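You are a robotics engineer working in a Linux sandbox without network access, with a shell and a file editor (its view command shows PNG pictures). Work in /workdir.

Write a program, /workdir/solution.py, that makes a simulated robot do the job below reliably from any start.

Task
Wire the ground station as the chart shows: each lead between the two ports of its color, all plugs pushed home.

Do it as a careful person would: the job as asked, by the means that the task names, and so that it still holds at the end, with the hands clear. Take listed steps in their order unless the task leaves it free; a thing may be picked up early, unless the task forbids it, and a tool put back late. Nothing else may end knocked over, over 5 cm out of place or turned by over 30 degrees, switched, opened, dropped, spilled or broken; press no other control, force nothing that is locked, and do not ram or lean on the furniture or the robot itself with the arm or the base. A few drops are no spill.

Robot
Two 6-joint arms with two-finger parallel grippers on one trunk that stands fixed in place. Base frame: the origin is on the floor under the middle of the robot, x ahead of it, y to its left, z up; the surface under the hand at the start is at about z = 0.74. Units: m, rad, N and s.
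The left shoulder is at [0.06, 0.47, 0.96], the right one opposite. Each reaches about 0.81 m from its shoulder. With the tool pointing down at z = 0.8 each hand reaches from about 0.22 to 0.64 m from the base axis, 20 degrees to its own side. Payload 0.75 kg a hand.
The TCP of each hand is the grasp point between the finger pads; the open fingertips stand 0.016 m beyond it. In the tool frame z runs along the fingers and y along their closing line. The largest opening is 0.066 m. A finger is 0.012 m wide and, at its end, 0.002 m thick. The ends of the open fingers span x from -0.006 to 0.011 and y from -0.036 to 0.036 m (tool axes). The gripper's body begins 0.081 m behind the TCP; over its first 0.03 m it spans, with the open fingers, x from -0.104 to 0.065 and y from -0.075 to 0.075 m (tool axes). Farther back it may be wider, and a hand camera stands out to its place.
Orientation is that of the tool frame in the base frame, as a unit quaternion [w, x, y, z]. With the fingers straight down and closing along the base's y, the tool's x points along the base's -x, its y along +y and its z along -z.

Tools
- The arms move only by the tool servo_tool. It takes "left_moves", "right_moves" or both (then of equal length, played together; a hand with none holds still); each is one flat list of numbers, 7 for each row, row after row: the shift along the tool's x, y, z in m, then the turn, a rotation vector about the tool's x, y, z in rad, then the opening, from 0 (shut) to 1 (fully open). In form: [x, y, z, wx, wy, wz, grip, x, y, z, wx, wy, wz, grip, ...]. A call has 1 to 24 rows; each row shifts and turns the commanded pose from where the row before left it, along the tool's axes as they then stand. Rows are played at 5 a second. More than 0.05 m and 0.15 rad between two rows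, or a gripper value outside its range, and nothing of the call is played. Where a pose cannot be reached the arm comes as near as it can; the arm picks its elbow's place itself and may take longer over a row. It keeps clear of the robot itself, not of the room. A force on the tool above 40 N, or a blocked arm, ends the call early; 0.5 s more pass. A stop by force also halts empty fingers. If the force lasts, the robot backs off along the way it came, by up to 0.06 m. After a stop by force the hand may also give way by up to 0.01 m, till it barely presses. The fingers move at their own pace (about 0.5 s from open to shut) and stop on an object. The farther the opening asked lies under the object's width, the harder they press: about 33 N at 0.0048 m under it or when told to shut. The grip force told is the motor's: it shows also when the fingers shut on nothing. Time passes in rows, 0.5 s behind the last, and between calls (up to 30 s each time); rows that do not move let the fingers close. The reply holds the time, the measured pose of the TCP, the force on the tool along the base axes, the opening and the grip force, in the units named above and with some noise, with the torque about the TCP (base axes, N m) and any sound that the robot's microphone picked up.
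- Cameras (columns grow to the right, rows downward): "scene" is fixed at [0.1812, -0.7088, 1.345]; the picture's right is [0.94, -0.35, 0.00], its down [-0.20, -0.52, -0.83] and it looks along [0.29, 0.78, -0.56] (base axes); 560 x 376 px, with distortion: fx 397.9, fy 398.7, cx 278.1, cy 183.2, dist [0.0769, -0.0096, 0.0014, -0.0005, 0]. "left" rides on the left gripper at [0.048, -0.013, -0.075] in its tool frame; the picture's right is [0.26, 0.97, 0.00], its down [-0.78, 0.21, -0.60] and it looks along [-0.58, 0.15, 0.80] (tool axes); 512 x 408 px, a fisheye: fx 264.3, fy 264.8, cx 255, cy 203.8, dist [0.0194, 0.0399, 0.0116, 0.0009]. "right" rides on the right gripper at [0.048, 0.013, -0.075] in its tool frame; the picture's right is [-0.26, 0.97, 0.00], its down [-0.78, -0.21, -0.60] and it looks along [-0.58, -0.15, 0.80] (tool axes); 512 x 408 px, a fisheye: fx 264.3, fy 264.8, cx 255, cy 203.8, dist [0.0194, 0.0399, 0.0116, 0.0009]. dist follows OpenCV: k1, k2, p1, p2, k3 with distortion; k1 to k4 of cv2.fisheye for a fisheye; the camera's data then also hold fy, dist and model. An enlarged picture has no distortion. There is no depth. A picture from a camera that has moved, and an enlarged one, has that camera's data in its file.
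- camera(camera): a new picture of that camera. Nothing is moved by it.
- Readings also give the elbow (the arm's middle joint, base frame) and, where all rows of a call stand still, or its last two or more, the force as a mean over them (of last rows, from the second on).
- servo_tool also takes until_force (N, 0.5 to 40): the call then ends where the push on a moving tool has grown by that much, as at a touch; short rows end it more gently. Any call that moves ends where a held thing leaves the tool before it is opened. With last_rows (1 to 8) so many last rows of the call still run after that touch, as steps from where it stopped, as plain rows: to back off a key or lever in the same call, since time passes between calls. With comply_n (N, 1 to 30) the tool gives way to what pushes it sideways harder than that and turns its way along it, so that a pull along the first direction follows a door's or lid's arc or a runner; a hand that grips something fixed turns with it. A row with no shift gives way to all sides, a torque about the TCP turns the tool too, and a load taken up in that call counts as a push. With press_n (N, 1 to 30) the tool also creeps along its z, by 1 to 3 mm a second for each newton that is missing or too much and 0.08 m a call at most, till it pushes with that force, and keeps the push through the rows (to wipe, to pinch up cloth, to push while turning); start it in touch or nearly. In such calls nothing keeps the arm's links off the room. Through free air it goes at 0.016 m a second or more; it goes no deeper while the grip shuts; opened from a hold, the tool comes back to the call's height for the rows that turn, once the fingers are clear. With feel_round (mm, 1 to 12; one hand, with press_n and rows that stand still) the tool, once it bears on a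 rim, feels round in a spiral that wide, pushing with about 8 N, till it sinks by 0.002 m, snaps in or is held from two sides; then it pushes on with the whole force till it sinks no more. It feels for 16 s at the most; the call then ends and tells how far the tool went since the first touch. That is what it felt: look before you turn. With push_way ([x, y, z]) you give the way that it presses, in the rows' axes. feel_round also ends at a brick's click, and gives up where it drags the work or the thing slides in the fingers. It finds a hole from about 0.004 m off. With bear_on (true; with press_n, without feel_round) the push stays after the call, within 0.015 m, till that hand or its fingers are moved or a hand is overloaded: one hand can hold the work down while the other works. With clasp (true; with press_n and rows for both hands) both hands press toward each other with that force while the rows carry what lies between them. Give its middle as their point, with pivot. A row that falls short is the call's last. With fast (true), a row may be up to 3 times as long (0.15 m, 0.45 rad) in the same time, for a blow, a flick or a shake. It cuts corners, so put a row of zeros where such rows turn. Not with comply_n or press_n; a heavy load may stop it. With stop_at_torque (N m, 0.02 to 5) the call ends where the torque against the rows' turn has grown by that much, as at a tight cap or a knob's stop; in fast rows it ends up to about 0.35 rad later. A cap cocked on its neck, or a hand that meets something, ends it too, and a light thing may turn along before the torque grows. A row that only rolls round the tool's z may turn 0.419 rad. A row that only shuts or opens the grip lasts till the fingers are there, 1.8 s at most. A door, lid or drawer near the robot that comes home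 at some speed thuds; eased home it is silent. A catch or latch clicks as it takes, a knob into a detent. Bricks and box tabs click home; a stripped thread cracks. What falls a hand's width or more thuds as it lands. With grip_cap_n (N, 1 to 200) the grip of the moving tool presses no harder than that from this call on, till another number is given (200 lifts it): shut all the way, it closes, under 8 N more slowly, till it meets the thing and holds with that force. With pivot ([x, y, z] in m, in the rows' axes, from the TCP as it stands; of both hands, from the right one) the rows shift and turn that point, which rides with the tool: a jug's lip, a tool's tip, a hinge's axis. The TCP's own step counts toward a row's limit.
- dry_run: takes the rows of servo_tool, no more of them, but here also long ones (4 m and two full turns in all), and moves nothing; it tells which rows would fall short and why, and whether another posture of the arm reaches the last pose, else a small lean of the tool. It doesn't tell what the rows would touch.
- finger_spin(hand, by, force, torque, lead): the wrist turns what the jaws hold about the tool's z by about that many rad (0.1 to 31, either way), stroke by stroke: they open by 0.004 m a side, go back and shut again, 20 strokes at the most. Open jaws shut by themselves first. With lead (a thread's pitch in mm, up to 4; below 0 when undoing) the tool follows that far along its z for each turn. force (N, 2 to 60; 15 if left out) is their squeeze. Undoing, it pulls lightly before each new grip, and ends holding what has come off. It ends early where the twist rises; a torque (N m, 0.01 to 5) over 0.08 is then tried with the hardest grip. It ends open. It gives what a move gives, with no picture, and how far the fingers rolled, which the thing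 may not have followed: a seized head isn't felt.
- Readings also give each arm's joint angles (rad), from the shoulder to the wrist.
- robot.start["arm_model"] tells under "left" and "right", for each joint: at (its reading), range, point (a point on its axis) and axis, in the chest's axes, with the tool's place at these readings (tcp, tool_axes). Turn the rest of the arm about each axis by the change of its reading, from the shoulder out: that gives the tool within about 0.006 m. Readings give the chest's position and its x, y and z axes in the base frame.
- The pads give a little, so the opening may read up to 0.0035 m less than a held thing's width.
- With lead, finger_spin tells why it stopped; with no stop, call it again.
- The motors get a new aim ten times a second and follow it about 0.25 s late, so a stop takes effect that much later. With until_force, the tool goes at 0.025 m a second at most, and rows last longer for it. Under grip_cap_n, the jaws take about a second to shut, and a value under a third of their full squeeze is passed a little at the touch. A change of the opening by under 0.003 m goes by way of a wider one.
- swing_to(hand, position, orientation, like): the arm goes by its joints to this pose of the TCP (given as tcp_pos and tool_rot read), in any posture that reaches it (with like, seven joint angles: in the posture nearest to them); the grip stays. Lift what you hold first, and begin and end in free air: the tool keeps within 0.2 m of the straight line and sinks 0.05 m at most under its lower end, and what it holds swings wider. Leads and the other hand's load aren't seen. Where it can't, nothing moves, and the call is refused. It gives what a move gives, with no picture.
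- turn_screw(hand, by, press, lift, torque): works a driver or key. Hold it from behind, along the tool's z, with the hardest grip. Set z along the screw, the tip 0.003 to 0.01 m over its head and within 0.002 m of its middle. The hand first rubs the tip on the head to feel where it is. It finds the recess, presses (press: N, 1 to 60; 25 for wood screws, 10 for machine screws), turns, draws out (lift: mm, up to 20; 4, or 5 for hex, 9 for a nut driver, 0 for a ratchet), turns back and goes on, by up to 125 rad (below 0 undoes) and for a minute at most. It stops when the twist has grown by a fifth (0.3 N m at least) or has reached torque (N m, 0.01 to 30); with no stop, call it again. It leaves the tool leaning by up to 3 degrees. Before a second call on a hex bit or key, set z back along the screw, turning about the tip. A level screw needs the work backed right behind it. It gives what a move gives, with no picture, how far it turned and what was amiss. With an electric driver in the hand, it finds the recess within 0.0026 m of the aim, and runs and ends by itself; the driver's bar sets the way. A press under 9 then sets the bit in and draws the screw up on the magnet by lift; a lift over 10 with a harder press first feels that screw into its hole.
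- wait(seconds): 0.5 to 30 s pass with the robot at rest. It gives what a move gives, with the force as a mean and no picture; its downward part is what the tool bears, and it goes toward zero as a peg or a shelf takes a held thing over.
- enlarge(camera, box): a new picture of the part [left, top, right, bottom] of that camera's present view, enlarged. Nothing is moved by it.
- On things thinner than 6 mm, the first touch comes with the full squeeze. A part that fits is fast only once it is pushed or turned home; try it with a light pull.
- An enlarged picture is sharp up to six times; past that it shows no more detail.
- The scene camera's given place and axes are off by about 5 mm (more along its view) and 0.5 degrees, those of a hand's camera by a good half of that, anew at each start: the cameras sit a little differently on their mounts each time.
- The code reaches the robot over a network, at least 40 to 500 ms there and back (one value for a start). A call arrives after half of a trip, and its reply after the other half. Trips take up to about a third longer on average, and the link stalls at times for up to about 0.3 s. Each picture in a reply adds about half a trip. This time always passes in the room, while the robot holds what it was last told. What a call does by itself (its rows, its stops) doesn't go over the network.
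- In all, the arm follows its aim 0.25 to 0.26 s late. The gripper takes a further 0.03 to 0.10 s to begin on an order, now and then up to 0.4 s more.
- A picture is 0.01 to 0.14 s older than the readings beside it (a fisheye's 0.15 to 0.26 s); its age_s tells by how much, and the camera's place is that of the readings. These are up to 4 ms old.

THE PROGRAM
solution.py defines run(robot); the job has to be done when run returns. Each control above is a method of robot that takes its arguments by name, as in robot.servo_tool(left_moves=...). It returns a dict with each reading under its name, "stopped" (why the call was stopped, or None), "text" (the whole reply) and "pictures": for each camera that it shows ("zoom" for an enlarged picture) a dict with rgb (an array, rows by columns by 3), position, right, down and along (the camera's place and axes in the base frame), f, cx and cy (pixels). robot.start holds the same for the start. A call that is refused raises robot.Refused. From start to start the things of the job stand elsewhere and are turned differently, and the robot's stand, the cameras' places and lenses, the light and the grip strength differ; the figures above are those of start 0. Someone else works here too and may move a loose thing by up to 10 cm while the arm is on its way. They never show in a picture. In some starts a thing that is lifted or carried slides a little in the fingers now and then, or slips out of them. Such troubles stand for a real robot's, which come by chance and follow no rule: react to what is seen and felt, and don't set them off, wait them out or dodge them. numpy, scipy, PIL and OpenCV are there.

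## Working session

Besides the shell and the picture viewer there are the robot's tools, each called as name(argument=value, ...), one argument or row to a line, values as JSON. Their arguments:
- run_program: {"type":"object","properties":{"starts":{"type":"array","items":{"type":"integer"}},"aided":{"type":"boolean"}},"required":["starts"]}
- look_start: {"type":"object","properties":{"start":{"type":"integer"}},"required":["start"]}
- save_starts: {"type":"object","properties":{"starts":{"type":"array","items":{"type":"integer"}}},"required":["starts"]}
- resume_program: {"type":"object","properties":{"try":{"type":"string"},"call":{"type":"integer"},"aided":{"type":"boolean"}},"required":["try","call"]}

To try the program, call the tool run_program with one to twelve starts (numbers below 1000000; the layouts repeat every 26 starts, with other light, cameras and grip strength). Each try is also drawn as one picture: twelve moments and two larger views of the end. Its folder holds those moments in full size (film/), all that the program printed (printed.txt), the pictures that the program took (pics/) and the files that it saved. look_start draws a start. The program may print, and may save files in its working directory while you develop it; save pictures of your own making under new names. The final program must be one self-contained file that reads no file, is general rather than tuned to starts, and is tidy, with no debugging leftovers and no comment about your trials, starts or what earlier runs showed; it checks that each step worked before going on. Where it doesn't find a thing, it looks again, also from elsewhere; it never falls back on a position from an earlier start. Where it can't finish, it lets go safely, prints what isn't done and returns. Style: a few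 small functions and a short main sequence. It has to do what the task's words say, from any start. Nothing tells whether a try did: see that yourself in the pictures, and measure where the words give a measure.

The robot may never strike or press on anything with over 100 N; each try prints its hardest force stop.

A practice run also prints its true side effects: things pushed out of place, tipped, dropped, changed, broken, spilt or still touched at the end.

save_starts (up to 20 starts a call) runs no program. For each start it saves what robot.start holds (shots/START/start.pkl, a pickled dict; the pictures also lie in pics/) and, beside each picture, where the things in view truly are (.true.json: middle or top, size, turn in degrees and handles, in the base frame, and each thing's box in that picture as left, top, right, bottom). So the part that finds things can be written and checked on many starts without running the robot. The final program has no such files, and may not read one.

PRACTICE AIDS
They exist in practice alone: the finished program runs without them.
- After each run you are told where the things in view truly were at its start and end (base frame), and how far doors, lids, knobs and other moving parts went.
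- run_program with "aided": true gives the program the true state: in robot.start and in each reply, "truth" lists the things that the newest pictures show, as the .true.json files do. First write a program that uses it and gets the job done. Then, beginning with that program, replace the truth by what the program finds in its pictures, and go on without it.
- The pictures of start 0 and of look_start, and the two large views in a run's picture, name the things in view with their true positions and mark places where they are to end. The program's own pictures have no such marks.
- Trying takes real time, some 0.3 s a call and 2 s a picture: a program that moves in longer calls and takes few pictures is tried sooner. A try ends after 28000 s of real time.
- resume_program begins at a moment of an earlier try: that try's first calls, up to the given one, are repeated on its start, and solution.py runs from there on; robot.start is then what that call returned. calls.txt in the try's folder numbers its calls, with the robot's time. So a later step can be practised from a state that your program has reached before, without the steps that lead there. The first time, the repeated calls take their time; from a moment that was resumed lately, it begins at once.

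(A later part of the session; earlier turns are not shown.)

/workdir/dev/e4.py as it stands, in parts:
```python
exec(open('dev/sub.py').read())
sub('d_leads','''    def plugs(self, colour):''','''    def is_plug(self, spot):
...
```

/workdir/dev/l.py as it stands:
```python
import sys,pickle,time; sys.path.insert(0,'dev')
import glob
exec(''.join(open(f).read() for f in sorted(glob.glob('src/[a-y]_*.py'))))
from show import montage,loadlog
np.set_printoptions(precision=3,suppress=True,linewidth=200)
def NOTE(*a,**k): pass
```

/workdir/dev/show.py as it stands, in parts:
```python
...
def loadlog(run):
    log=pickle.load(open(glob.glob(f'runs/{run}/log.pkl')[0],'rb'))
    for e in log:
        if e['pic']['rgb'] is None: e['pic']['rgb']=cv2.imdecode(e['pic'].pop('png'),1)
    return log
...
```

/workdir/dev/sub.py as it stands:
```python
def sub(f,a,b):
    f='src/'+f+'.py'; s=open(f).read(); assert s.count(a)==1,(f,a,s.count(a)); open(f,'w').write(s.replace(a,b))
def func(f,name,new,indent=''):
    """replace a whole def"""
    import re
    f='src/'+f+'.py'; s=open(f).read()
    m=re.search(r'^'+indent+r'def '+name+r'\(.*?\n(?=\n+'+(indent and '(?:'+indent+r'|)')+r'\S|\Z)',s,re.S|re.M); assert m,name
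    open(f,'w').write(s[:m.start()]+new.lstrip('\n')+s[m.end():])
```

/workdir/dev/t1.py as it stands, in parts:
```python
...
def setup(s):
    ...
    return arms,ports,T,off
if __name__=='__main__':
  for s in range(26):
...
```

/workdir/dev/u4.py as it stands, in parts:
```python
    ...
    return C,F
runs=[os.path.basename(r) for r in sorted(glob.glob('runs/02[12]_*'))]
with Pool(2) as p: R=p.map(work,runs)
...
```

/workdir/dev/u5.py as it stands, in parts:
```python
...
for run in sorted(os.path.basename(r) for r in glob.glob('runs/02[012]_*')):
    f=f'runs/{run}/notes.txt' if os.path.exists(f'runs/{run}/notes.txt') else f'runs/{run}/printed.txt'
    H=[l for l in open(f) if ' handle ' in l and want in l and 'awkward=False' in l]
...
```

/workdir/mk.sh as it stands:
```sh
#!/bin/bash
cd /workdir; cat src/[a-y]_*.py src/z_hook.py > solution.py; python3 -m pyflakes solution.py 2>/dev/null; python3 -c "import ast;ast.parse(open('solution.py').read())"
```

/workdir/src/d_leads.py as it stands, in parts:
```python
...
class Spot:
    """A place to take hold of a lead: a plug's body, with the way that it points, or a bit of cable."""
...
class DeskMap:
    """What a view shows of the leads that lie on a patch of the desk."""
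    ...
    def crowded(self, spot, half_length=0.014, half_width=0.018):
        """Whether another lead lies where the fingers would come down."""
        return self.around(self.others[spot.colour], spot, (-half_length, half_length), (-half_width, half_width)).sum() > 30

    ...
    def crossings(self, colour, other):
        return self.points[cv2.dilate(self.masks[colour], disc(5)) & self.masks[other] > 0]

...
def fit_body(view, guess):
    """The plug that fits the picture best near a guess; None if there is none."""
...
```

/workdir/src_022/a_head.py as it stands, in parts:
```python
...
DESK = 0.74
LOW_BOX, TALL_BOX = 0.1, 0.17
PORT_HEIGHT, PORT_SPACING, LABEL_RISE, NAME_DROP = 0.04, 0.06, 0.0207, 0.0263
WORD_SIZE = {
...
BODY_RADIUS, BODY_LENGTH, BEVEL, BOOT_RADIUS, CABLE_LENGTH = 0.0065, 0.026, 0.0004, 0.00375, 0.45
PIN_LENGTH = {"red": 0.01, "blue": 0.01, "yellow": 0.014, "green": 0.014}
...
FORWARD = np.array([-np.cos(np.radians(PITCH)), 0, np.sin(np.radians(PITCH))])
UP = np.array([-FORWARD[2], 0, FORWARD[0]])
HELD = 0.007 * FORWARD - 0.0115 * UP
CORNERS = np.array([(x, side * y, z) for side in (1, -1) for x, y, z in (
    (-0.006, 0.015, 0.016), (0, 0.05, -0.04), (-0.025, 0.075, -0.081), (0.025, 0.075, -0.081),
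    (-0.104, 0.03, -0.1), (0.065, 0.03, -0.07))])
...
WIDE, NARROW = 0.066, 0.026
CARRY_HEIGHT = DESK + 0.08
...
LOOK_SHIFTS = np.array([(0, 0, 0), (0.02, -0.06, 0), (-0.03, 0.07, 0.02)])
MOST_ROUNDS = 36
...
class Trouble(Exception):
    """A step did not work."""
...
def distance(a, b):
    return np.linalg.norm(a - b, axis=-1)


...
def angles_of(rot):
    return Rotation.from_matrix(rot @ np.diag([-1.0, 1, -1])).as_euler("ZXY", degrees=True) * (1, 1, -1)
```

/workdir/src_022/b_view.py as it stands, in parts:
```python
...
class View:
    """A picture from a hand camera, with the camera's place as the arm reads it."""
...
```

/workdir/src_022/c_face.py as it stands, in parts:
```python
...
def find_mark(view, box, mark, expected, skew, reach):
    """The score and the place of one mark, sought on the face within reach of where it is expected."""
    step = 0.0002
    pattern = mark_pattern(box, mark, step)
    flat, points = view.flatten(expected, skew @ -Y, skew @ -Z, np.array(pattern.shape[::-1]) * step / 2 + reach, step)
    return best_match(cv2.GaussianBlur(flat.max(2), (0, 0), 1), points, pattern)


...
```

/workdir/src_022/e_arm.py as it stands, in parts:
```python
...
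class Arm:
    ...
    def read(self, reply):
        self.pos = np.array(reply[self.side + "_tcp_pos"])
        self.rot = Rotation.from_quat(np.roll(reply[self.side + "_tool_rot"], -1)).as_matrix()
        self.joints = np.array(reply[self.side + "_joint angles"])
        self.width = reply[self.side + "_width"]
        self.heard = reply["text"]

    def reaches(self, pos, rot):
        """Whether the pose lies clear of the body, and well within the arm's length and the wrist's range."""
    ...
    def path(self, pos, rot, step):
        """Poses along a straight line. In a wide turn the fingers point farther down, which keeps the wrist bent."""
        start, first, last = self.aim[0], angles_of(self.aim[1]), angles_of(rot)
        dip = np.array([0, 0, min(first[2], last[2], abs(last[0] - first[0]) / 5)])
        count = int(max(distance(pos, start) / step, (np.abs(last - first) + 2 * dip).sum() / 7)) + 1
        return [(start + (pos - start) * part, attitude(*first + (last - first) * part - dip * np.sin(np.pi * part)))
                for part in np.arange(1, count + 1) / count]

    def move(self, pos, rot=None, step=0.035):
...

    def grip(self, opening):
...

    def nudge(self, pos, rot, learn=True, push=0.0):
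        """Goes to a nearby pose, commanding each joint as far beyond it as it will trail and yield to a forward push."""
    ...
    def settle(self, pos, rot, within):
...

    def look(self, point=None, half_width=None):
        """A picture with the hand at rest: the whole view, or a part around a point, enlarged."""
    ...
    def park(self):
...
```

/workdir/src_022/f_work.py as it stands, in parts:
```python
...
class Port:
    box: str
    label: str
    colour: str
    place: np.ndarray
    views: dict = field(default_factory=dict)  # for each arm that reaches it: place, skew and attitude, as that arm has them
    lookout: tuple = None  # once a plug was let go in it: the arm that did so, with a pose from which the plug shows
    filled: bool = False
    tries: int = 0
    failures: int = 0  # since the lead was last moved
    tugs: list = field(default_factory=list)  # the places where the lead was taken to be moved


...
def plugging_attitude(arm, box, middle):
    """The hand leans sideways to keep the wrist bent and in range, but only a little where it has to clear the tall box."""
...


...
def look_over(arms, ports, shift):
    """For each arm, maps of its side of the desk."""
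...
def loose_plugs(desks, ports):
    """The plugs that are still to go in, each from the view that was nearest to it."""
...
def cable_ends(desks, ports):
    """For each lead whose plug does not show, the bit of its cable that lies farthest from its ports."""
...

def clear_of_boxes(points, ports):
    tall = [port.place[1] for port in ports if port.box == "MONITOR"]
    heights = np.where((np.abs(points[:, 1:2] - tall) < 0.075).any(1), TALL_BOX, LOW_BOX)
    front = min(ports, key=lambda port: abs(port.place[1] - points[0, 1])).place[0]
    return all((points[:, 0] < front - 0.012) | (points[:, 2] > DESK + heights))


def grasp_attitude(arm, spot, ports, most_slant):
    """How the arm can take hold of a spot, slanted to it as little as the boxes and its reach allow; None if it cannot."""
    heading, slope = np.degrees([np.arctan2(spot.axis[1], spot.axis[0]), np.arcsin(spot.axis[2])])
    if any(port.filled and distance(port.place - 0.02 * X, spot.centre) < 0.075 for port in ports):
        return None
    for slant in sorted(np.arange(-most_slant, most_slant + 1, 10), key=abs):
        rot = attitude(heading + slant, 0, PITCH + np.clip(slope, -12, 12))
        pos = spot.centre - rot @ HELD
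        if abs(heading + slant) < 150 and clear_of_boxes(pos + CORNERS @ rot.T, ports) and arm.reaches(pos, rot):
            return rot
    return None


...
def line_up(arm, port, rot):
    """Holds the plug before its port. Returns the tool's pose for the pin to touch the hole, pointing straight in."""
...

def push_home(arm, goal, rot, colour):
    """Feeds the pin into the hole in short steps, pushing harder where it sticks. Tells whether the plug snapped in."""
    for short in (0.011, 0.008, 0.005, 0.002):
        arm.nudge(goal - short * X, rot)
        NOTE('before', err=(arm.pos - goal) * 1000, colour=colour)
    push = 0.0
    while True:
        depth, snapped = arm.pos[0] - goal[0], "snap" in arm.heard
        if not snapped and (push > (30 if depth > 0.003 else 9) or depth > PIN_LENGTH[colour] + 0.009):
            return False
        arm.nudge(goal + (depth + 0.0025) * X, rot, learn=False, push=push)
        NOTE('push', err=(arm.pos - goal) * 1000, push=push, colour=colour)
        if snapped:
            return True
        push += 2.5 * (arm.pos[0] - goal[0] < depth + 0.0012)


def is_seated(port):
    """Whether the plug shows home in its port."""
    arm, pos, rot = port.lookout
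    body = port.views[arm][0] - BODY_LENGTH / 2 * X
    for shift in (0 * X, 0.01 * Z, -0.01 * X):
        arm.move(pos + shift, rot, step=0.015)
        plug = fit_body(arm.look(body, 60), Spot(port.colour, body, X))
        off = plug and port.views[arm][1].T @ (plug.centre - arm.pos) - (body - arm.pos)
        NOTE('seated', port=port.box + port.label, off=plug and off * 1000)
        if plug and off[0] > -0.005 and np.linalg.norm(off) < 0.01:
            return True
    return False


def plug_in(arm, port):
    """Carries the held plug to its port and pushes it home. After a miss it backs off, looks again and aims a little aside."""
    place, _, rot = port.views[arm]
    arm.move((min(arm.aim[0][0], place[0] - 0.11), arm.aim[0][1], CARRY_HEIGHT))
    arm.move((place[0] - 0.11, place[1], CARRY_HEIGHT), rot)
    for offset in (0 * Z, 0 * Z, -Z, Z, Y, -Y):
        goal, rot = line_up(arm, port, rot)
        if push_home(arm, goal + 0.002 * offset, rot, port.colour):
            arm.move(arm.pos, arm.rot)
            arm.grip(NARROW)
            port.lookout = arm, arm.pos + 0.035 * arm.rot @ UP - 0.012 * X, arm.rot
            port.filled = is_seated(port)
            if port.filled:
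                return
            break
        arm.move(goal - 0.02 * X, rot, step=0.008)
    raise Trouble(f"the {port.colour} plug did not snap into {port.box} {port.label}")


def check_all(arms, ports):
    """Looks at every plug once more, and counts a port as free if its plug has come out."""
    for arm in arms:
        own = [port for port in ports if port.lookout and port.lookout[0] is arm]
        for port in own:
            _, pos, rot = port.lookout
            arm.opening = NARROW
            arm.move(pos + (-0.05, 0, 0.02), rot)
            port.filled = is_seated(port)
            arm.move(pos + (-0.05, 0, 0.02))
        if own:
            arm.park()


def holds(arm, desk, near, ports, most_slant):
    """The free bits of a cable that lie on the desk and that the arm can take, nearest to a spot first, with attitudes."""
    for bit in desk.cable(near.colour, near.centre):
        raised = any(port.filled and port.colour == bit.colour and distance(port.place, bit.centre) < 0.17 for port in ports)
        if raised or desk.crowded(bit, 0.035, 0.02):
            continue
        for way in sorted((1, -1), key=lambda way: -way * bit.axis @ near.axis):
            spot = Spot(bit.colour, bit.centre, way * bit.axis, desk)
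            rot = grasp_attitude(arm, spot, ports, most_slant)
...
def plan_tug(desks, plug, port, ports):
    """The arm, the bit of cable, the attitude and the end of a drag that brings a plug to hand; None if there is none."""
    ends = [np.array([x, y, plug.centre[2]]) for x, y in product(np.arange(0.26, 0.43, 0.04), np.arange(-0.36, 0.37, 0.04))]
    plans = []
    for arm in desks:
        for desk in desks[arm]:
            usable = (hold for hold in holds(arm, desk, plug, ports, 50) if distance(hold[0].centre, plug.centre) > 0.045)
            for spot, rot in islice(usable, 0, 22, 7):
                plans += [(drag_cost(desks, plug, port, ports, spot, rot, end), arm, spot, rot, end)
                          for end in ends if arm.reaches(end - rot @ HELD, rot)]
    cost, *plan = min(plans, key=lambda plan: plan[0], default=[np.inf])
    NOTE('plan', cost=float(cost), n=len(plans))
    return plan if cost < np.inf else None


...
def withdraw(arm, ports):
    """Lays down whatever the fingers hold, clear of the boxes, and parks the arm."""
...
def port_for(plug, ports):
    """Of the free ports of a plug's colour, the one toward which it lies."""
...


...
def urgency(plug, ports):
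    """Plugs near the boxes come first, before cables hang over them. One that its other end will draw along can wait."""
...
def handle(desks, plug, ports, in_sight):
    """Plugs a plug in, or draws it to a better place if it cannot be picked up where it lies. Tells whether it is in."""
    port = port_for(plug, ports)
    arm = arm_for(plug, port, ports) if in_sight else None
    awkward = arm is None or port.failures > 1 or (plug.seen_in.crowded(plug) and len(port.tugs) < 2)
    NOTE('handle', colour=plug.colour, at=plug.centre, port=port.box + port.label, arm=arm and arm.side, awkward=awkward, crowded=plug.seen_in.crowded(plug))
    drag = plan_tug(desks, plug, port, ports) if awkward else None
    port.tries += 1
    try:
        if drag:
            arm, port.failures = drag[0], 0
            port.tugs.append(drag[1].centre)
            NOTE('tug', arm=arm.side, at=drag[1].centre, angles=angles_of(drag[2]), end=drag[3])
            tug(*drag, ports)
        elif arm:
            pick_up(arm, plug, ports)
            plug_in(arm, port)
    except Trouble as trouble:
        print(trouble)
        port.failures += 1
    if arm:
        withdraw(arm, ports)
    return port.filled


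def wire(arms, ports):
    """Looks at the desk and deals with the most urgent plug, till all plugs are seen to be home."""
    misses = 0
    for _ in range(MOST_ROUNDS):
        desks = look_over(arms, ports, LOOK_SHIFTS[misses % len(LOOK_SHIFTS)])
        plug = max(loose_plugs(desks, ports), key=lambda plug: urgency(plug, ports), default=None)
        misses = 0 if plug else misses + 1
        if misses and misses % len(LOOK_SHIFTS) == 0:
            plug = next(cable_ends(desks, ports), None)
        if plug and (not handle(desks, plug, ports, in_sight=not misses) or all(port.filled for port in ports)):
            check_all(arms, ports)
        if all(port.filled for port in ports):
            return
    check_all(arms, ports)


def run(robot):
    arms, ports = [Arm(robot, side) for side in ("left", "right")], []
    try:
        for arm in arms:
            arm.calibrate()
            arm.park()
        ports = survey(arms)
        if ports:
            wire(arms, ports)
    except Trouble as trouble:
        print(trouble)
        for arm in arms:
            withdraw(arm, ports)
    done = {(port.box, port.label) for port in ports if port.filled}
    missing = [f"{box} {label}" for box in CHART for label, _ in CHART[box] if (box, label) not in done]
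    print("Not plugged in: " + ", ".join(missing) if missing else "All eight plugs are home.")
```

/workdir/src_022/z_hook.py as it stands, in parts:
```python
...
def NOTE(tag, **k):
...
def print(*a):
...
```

```bash
cd /workdir; python3 - <<'E'
exec(open('dev/sub.py').read())
sub('a_head','''LOW_BOX, TALL_BOX = 0.1, 0.17
''','''LOW_BOX, TALL_BOX, SMALL_THING = 0.1, 0.17, 0.06  # heights that the hand keeps over them
''')
func('f_work','clear_of_boxes','''
def keeps_clear(pos, rot, ports):
    """Whether the hand stays off the boxes, and off the desk beside their row, where other things may stand."""
    x, y, z = (pos + CORNERS @ rot.T).T
    row, tall = [port.place[1] for port in ports], [port.place[1] for port in ports if port.box == "MONITOR"]
    front = min(ports, key=lambda port: abs(port.place[1] - pos[1])).place[0]
    on_box = (x > front - 0.012) & (z < DESK + np.where((np.abs(y[:, None] - tall) < 0.075).any(1), TALL_BOX, LOW_BOX))
    beside = (x > front - 0.175) & (z < DESK + SMALL_THING) & ((y > max(row) + 0.11) | (y < min(row) - 0.11))
    return not any(on_box | beside)
''')
sub('f_work','clear_of_boxes(pos + CORNERS @ rot.T, ports)','keeps_clear(pos, rot, ports)')
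sub('f_work','''    filled: bool = False
''','''    filled: bool = False
    home: bool = False
''')
func('f_work','push_home','''
def push_home(arm, goal, rot, colour):
    """Feeds the pin into the hole in short steps, pushing harder where it sticks. Tells whether the plug snapped in."""
    push = 0.0
    while True:
        depth, snapped = arm.pos[0] - goal[0], "snap" in arm.heard
        if not snapped and (push > (30 if depth > 0.003 else 9) or depth > PIN_LENGTH[colour] + 0.009):
            return False
        arm.nudge(goal + (depth + 0.0025) * X, rot, learn=False, push=push)
        NOTE('push', err=(arm.pos - goal) * 1000, push=push, colour=colour)
        if snapped:
            return True
        push += 2.5 * (arm.pos[0] - goal[0] < depth + 0.0012)


def let_go(arm, port):
    arm.move(arm.pos, arm.rot)
    arm.grip(NARROW)
    port.release = arm, arm.pos, arm.rot
''')
sub('f_work','''    lookout: tuple = None  # once a plug was let go in it: the arm that did so, with a pose from which the plug shows
''','''    release: tuple = None  # once a plug was let go in it: the arm that did so, and its pose
''')
func('f_work','is_seated','''
def inspect(port):
    """Looks whether a plug is in the port, and by its place under the port's label whether it is home. Returns the plug."""
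    arm, pos, rot = port.release
    guess, skew = Spot(port.colour, pos + rot @ HELD, rot @ FORWARD), port.views[arm][1]
    for shift in (-0.012 * X, 0.01 * Z - 0.012 * X, -0.022 * X):
        arm.move(pos + 0.035 * rot @ UP + shift, rot, step=0.015)
        arm.opening = WIDE
        view = arm.look(guess.centre + 0.01 * X + 0.005 * Z, 75)
        plug = fit_body(view, guess)
        port.filled = port.home = plug is not None and distance(plug.centre, guess.centre) < 0.016
        NOTE('seated', port=port.box + port.label, off=plug and (plug.centre - guess.centre) * 1000)
        if port.filled:
            label = plug.centre + BODY_LENGTH / 2 * plug.axis + LABEL_RISE * skew @ Z
            score, seen = find_mark(view, port.box, port.label, label, skew, 0.008)
            NOTE('label', score=score, rise=(seen - label) @ skew * 1000)
            port.home = score < 0.5 or (seen - label) @ skew @ Z < 0.0005
            return plug
    return None


def secure(port):
    """Checks the plug in a port. If it stands out, takes it again and pushes it home."""
    plug = inspect(port)
    for _ in range(2):
        if port.filled and not port.home:
            arm, _, rot = port.release
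            arm.opening = NARROW
            for height in (0.02, 0.008, 0):
                arm.settle(plug.centre - rot @ HELD + height * rot @ UP, rot, 0.001)
            arm.grip(0)
            NOTE('again', w=arm.width * 1000)
            push_home(arm, arm.pos - 0.006 * X, rot, port.colour)
            let_go(arm, port)
            plug = inspect(port)
''')
func('f_work','plug_in','''
def plug_in(arm, port):
    """Carries the held plug to its port and pushes it home. After a miss it backs off, looks again and aims a little aside."""
    place, _, rot = port.views[arm]
    arm.move((min(arm.aim[0][0], place[0] - 0.11), arm.aim[0][1], CARRY_HEIGHT))
    arm.move((place[0] - 0.11, place[1], CARRY_HEIGHT), rot)
    for offset in (0 * Z, 0 * Z, -Z, Z, Y, -Y):
        goal, rot = line_up(arm, port, rot)
        for short in (0.011, 0.008, 0.005, 0.002):
            arm.nudge(goal + 0.002 * offset - short * X, rot)
        NOTE('before', err=(arm.pos - goal) * 1000, colour=port.colour)
        if push_home(arm, goal + 0.002 * offset, rot, port.colour):
            let_go(arm, port)
            secure(port)
            break
        arm.move(goal - 0.02 * X, rot, step=0.008)
    if not port.filled:
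        raise Trouble(f"the {port.colour} plug did not snap into {port.box} {port.label}")
''')
func('f_work','check_all','''
def check_all(arms, ports):
    """Looks at every plug once more, and counts a port as free if its plug has come out."""
    for arm in arms:
        own = [port for port in ports if port.release and port.release[0] is arm]
        for port in own:
            _, pos, rot = port.release
            arm.move(pos + (-0.06, 0, 0.055), rot)
            secure(port)
            arm.move(pos + (-0.06, 0, 0.055))
        if own:
            arm.park()


def pinned_length(plug, port, ports):
    """How far behind a plug a lead lies across its cable that it would hook and pull out on the way to this port; else 0."""
    lengths = [0.0]
    for colour in {other.colour for other in ports if other.filled} - {plug.colour}:
        if sum(distance(other.place, port.place) for other in ports if other.colour == colour) > CABLE_LENGTH + 0.05:
            lengths += list(distance(plug.seen_in.crossings(plug.colour, colour), plug.centre))
    return max(length for length in lengths if length < 0.15)
''')
sub('f_work','''    plans = []
    for arm in desks:''','''    plans, least = [], max(0.045, pinned_length(plug, port, ports))
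    for arm in desks:''')
sub('f_work','distance(hold[0].centre, plug.centre) > 0.045)','distance(hold[0].centre, plug.centre) > least)')
sub('f_work','''                          for end in ends if arm.reaches(end - rot @ HELD, rot)]''','''                          for end in ends if arm.reaches(end - rot @ HELD, rot) and keeps_clear(end - rot @ HELD, rot, ports)]''')
sub('f_work','''    awkward = arm is None or port.failures > 1 or (plug.seen_in.crowded(plug) and len(port.tugs) < 2)
''','''    entangled = plug.seen_in.crowded(plug) and len(port.tugs) < 2 or pinned_length(plug, port, ports) and len(port.tugs) < 4
    awkward = arm is None or port.failures > 1 or entangled
''')
sub('f_work','crowded=plug.seen_in.crowded(plug))','crowded=plug.seen_in.crowded(plug), pinned=float(pinned_length(plug, port, ports)))')
func('f_work','wire','''
def wire(arms, ports):
    """Looks at the desk and deals with the most urgent plug, till all plugs are seen to be in."""
    misses = 0
    for _ in range(MOST_ROUNDS):
        try:
            desks = look_over(arms, ports, LOOK_SHIFTS[misses % len(LOOK_SHIFTS)])
            plug = max(loose_plugs(desks, ports), key=lambda plug: urgency(plug, ports), default=None)
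            misses = 0 if plug else misses + 1
            if misses and misses % len(LOOK_SHIFTS) == 0:
                plug = next(cable_ends(desks, ports), None)
            if plug and not handle(desks, plug, ports, in_sight=not misses) or all(port.filled for port in ports):
                check_all(arms, ports)
                if all(port.filled for port in ports):
                    return
        except Trouble as trouble:
            print(trouble)
            for arm in arms:
                withdraw(arm, ports)
    check_all(arms, ports)
''')
sub('f_work','for port in ports if port.filled}\n    missing','for port in ports if port.home}\n    missing')
sub('f_work','"Not plugged in: "','"Not pushed home: "')
E
grep -n "lookout\|is_seated" src/*.py; ./mk.sh; python3 dev/t1.py 2>&1 | head -27
```

```text
 0 +0.00 l  l  l  lr lr r  r  r  |  rL:tug rR:l0  bL:l0  bR:r0  yL:l0  yR:r2  gL:tug gR:r0 
 1 +0.00 l  l  l  lr lr r  r  r  |  rL:l0  rR:l0  bL:l0  bR:r0  yL:l2  yR:r0  gL:tug gR:tug
 2 +0.00 l  l  l  lr lr r  r  r  |  rL:l0  rR:tug bL:l0  bR:r0  yL:l0  yR:r0  gL:tug gR:r0 
 3 +0.05 l  l  l  l  lr lr r  r  |  rL:l0  rR:l0  bL:l0  bR:r0  yL:l2  yR:r1  gL:l0  gR:r0 
 4 +0.00 l  l  l  lr lr r  r  r  |  rL:l0  rR:tug bL:l0  bR:r0  yL:l0  yR:r0! gL:tug gR:r0 
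 5 +0.00 l  l  l  lr lr r  r  r  |  rL:l0  rR:tug bL:l0  bR:r0  yL:tug yR:r0  gL:tug gR:r0 
 6 +0.05 l  l  l  l  lr lr r  r  |  rL:l2  rR:tug bL:l0  bR:r0  yL:tug yR:r0  gL:l0  gR:r0 
 7 +0.00 l  l  l  lr lr r  r  r  |  rL:tug rR:tug bL:l0  bR:r0! yL:l0  yR:tug gL:tug gR:r0 
 8 +0.00 l  l  l  lr lr r  r  r  |  rL:l0  rR:l0  bL:l0  bR:r0  yL:l0  yR:r1  gL:tug gR:r2 
 9 +0.00 l  l  l  lr lr r  r  r  |  rL:l0  rR:tug bL:tug bR:r0  yL:tug yR:r0  gL:tug gR:r2 
10 +0.00 l  l  l  lr lr r  r  r  |  rL:tug rR:tug bL:l1  bR:r0! yL:l0  yR:r0! gL:tug gR:tug
11 +0.00 l  l  l  lr lr r  r  r  |  rL:l0  rR:tug bL:l0  bR:r0  yL:tug yR:r2  gL:tug gR:r0 
12 +0.00 l  l  l  lr lr r  r  r  |  rL:l0  rR:tug bL:l0  bR:r0  yL:l0  yR:tug gL:tug gR:r0 
13 -0.05 l  l  l  lr r  r  r  r  |  rL:l0  rR:tug bL:l0  bR:r0  yL:l0! yR:r0  gL:tug gR:r0 
14 -0.10 l  l  lr lr r  r  r  r  |  rL:l1  rR:r0  bL:tug bR:r0  yL:l0! yR:r2  gL:tug gR:r0 
15 +0.05 l  l  l  l  lr lr r  r  |  rL:l0  rR:l0  bL:l0  bR:r0  yL:tug yR:r0  gL:tug gR:tug
16 +0.10 l  l  l  l  l  lr r  r  |  rL:l0  rR:l0  bL:l0  bR:r0  yL:l0  yR:l1  gL:l0  gR:tug
17 +0.00 l  l  l  lr lr r  r  r  |  rL:tug rR:tug bL:l0  bR:r0  yL:l0  yR:r0  gL:tug gR:r0 
18 -0.10 l  l  lr lr r  r  r  r  |  rL:l2  rR:r0  bL:l2! bR:r0  yL:l0  yR:r1  gL:tug gR:tug
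19 +0.00 l  l  l  lr lr r  r  r  |  rL:l0  rR:tug bL:l0  bR:r0  yL:l0  yR:r0  gL:tug gR:r0 
20 +0.10 l  l  l  l  l  lr r  r  |  rL:tug rR:tug bL:l0  bR:r0  yL:l1  yR:l1  gL:l2  gR:r0 
21 +0.00 l  l  l  lr lr r  r  r  |  rL:l0  rR:tug bL:l0  bR:r0  yL:tug yR:r0  gL:tug gR:r0 
22 +0.00 l  l  l  lr lr r  r  r  |  rL:l2  rR:tug bL:l0  bR:r0! yL:l0  yR:r1  gL:tug gR:r0!
23 +0.00 l  l  l  lr lr r  r  r  |  rL:l0  rR:tug bL:l0  bR:r0  yL:l1  yR:tug gL:tug gR:r0 
24 +0.00 l  l  l  lr lr r  r  r  |  rL:l0  rR:tug bL:l0  bR:r0  yL:tug yR:r2  gL:tug gR:tug
25 +0.05 l  l  l  l  lr lr r  r  |  rL:l0  rR:l1  bL:l0  bR:r0! yL:l0  yR:r0  gL:tug gR:tug
[0. 0. 0.] -0.1 [(np.float64(0.45), [0.0, 1.3, -0.9]), (np.float64(0.43), [0.2, 1.1, -1.0]), (np.float64(0.58), [0.1, 1.6, -1.1])]
```

```bash
cd /workdir; python3 - <<'E'
exec(open('dev/sub.py').read())
func('f_work','pinned_length','''
def pinned_length(plug, port, ports):
    """How far behind a plug a lead lies across its cable that it would hook and pull out on the way to this port; else 0."""
    lengths = [0.0]
    for colour in {other.colour for other in ports if other.filled} - {plug.colour}:
        if sum(distance(other.place, port.place) for other in ports if other.colour == colour) > CABLE_LENGTH + 0.05:
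            lengths += [distance(point, plug.centre) for point in plug.seen_in.crossings(plug.colour, colour)
                        if (point - plug.centre)[1] * (point - port.place)[1] < 0]
    return max(length for length in lengths if length < 0.15)
''')
E
cat > dev/u6.py <<'E'
exec(open('dev/t1.py').read().split("if __name__")[0])
import glob,os,re
from multiprocessing import Pool
def replay(run):
    """yields call, note line, desks, ports, arms for each handle event"""
    s=int(run.split('start')[1]); arms,ports,T,off=setup(s%26); log=loadlog(run)
    f=f'runs/{run}/notes.txt' if os.path.exists(f'runs/{run}/notes.txt') else f'runs/{run}/printed.txt'
    lines=open(f).read().split('\n')
    for l in lines:
        m=re.search(r' box box=(\w+) arm=(\w+) score=\S+ seen=\[(.*?)\]',l)
        if m:
            c=np.array([float(x) for x in m[3].split()])
            for p,d in zip([p for p in ports if p.box==m[1]],(0.03,-0.03)): p.place=np.array([c[0],c[1]+d,0.78])
    for p in ports:
        p.views={}
        for arm in arms:
            rot = plugging_attitude(arm, p.box, p.place)
            if arm.reaches(p.place - BODY_LENGTH / 2 * X - rot @ HELD, rot): p.views[arm]=(p.place,np.eye(3),rot)
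    for l in lines:
        w=l.split()
        if len(w)>2 and w[1]=='seated':
            [p for p in ports if 'port='+p.box+p.label==w[2]][0].filled='None' not in l
        if len(w)>2 and w[1]=='handle':
            call=int(w[0]); D={a:[] for a in arms}
            for e in log:
                if e['tag']=='look_over' and call-26<=e['call']<=call:
                    D[arms[e['side']=='right']].append(DeskMap(View(e['pic'],e['balance'],e['shift']),np.array([ports[0].place[0]-0.17,e['pos'][1]]),(0.21,0.24)))
            yield call,l,D,ports,arms
def work(run):
    out=[]
    for call,l,D,ports,arms in replay(run):
        for pl in loose_plugs(D,ports):
            port=port_for(pl,ports); n=pinned_length(pl,port,ports)
            if n:
                d=plan_tug(D,pl,port,ports) if 'port='+port.box+port.label in l else 0
                out.append(f"{run} {call} {pl.colour} {pl.centre} {port.box}{port.label} {n:.3f} {d and (d[0].side,d[1].centre,angles_of(d[2]),d[3])}")
    return out
if __name__=='__main__':
    with Pool(2) as p:
        for o in p.imap(work,[os.path.basename(r) for r in sorted(glob.glob('runs/02[12]_*'))]):
            for l in o: print(l)
E
time python3 dev/u6.py
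```

```text
021_start12 736 green [0.341 0.237 0.746] RECORDEROUT 0.030 0
021_start12 970 green [0.334 0.155 0.746] RECORDEROUT 0.029 ('right', array([ 0.365, -0.027,  0.747]), array([94.949,  0.   , 30.   ]), array([ 0.34 , -0.16 ,  0.746]))
021_start14 400 green [ 0.281 -0.289  0.746] MONITORAV 0.016 0
021_start14 558 green [ 0.281 -0.289  0.746] MONITORAV 0.016 0
021_start14 693 green [ 0.281 -0.289  0.746] MONITORAV 0.016 0
021_start14 1055 green [0.297 0.191 0.746] RECORDEROUT 0.107 0
022_start45 521 green [0.24  0.237 0.746] RECORDEROUT 0.076 0
022_start48 901 green [0.327 0.203 0.746] RECORDEROUT 0.016 0
022_start49 1799 green [0.297 0.156 0.746] RECORDEROUT 0.068 ('right', array([ 0.355, -0.051,  0.746]), array([118.628,   0.   ,  30.   ]), array([ 0.3  , -0.12 ,  0.746]))
real	1m31.183s
user	2m48.372s
sys	0m4.734s
```

```bash
cd /workdir; sed -i 's/cv2.dilate(self.masks\[colour\], disc(5)) & self.masks\[other\]/cv2.dilate(self.masks[colour], disc(13)) \& self.masks[other]/' src/d_leads.py; time python3 dev/u6.py
```

```text
021_start12 736 green [0.341 0.237 0.746] RECORDEROUT 0.037 0
021_start12 970 green [0.334 0.155 0.746] RECORDEROUT 0.095 ('right', array([ 0.365, -0.027,  0.747]), array([94.949,  0.   , 30.   ]), array([ 0.34 , -0.16 ,  0.746]))
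021_start14 400 green [ 0.281 -0.289  0.746] MONITORAV 0.016 0
021_start14 558 green [ 0.281 -0.289  0.746] MONITORAV 0.016 0
021_start14 693 green [ 0.281 -0.289  0.746] MONITORAV 0.016 0
021_start14 1055 green [0.297 0.191 0.746] RECORDEROUT 0.130 0
021_start14 1135 green [0.297 0.191 0.746] RECORDEROUT 0.129 0
022_start45 521 green [0.24  0.237 0.746] RECORDEROUT 0.088 0
022_start48 901 green [0.327 0.203 0.746] RECORDEROUT 0.095 0
022_start48 977 green [0.331 0.189 0.746] RECORDEROUT 0.055 ('right', array([ 0.387, -0.06 ,  0.746]), array([115.643,   0.   ,  30.   ]), array([ 0.38 , -0.12 ,  0.746]))
022_start49 1799 green [0.297 0.156 0.746] RECORDEROUT 0.082 ('right', array([ 0.355, -0.051,  0.746]), array([118.628,   0.   ,  30.   ]), array([ 0.3  , -0.12 ,  0.746]))
real	1m26.207s
user	2m40.159s
sys	0m3.599s
```

```bash
cd /workdir; ./mk.sh; cat >> solution.py <<'E'
# experiment: leave each plug standing out a little
MOST_ROUNDS = 4
_let_go, DONE = let_go, set()
def let_go(arm, port):
    if id(port) not in DONE:
        DONE.add(id(port)); arm.move(arm.pos, arm.rot); home, rot = arm.pos, arm.rot
        want = (0.002, 0.003, 0.005, 0.004)[len(DONE) % 4]
        for k in range(14):
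            arm.move(arm.aim[0] - 0.001 * X)
            NOTE('push', pulled=(arm.pos - home) * 1000, colour=port.colour)
            if home[0] - arm.pos[0] > want: break
    _let_go(arm, port)
E
```

```text
(no output)
```

run_program(
  starts=[4,20],
  aided=true,
)

```text
start 4: the program ran to its end; ended at 636 s after 539 calls; force stops 1, the hardest at 40 N; side effects: none; picture: runs/023_start4/film.png
truly, at the start (base frame, m): red lead middle [0.418, 0.088, 0.745]; red plug middle [0.444, 0.335, 0.746], turned -7.0 degrees; red plug middle [0.389, -0.159, 0.746], turned -7.0 degrees; blue lead middle [0.305, 0.019, 0.744]; blue plug middle [0.299, 0.263, 0.746], turned -178.0 degrees; blue plug middle [0.317, -0.221, 0.746], turned -170.0 degrees; yellow lead middle [0.371, 0.094, 0.743]; yellow plug middle [0.319, 0.338, 0.746], turned -170.0 degrees; yellow plug middle [0.433, -0.147, 0.746], turned -167.0 degrees; green lead middle [0.291, -0.063, 0.743]; green plug middle [0.289, 0.184, 0.746], turned 171.0 degrees; green plug middle [0.305, -0.309, 0.746], turned -177.0 degrees; blue stick end middle [0.395, 0.415, 0.759], turned -90.0 degrees; blue stick end middle [0.445, 0.415, 0.759], turned -90.0 degrees; peg block middle [0.42, 0.415, 0.747], turned -90.0 degrees; stick gimbal middle [0.38, 0.485, 0.762], turned -90.0 degrees
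truly, at the end (base frame, m): red lead middle [0.359, 0.194, 0.753]; red plug middle [0.517, 0.27, 0.78], turned -88.0 degrees; red plug middle [0.431, 0.113, 0.746], turned 113.0 degrees; blue lead middle [0.303, 0.02, 0.744]; blue plug middle [0.298, 0.265, 0.746], turned 178.0 degrees; blue plug middle [0.317, -0.222, 0.746], turned -171.0 degrees; yellow lead middle [0.371, 0.121, 0.75]; yellow plug middle [0.519, -0.04, 0.78], turned -86.0 degrees; green lead middle [0.291, -0.063, 0.743]; green plug middle [0.288, 0.184, 0.746], turned 173.0 degrees; green plug middle [0.305, -0.309, 0.746], turned -177.0 degrees; peg block middle [0.42, 0.415, 0.747], turned -90.0 degrees; blue stick end middle [0.445, 0.415, 0.759], turned -90.0 degrees; stick gimbal middle [0.38, 0.485, 0.762], turned -90.0 degrees; stick gimbal middle [0.465, 0.485, 0.762], turned -90.0 degrees; lithium cell middle [0.285, 0.578, 0.757], turned -90.0 degrees
Not pushed home: RECEIVER AV, POWER A, POWER B, RECORDER OUT, MONITOR DC, MONITOR AV

start 20: the program ran to its end; ended at 504 s after 461 calls; force stops 0; side effects: none; picture: runs/023_start20/film.png
truly, at the start (base frame, m): red lead middle [0.494, 0.183, 0.743]; red plug middle [0.515, 0.43, 0.746], turned 175.0 degrees; red plug middle [0.473, -0.064, 0.746], turned 175.0 degrees; blue lead middle [0.338, 0.115, 0.743]; blue plug middle [0.33, 0.362, 0.746], turned -178.0 degrees; blue plug middle [0.348, -0.133, 0.746], turned -178.0 degrees; yellow lead middle [0.423, 0.14, 0.743]; yellow plug middle [0.455, 0.388, 0.746], turned 172.0 degrees; yellow plug middle [0.389, -0.108, 0.746], turned 172.0 degrees; green lead middle [0.268, 0.103, 0.743]; green plug middle [0.245, 0.352, 0.746], turned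 -175.0 degrees; green plug middle [0.291, -0.146, 0.746], turned -175.0 degrees; blue stick end middle [0.395, 0.515, 0.759], turned -90.0 degrees; blue stick end middle [0.445, 0.515, 0.759], turned -90.0 degrees; peg block middle [0.42, 0.515, 0.747], turned -90.0 degrees; stick gimbal middle [0.38, 0.585, 0.762], turned -90.0 degrees
truly, at the end (base frame, m): red lead middle [0.391, 0.289, 0.76]; red plug middle [0.517, 0.37, 0.78], turned 89.0 degrees; red plug middle [0.517, 0.215, 0.78], turned -90.0 degrees; blue lead middle [0.338, 0.115, 0.743]; blue plug middle [0.33, 0.362, 0.746], turned -178.0 degrees; blue plug middle [0.348, -0.133, 0.746], turned -178.0 degrees; yellow lead middle [0.39, 0.075, 0.743]; yellow plug middle [0.389, 0.324, 0.746], turned 171.0 degrees; green lead middle [0.268, 0.103, 0.743]; green plug middle [0.245, 0.352, 0.746], turned -175.0 degrees; green plug middle [0.291, -0.146, 0.746], turned -175.0 degrees; blue stick end middle [0.395, 0.515, 0.759], turned -90.0 degrees; peg block middle [0.42, 0.515, 0.747], turned -90.0 degrees; blue stick end middle [0.445, 0.515, 0.759], turned -90.0 degrees; wire guard middle [0.363, -0.6, 0.833], turned -90.0 degrees; cracked propeller middle [0.363, -0.6, 0.806], turned -90.0 degrees
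Not pushed home: RECEIVER AV, POWER B, RECORDER IN, RECORDER OUT, MONITOR DC, MONITOR AV
```

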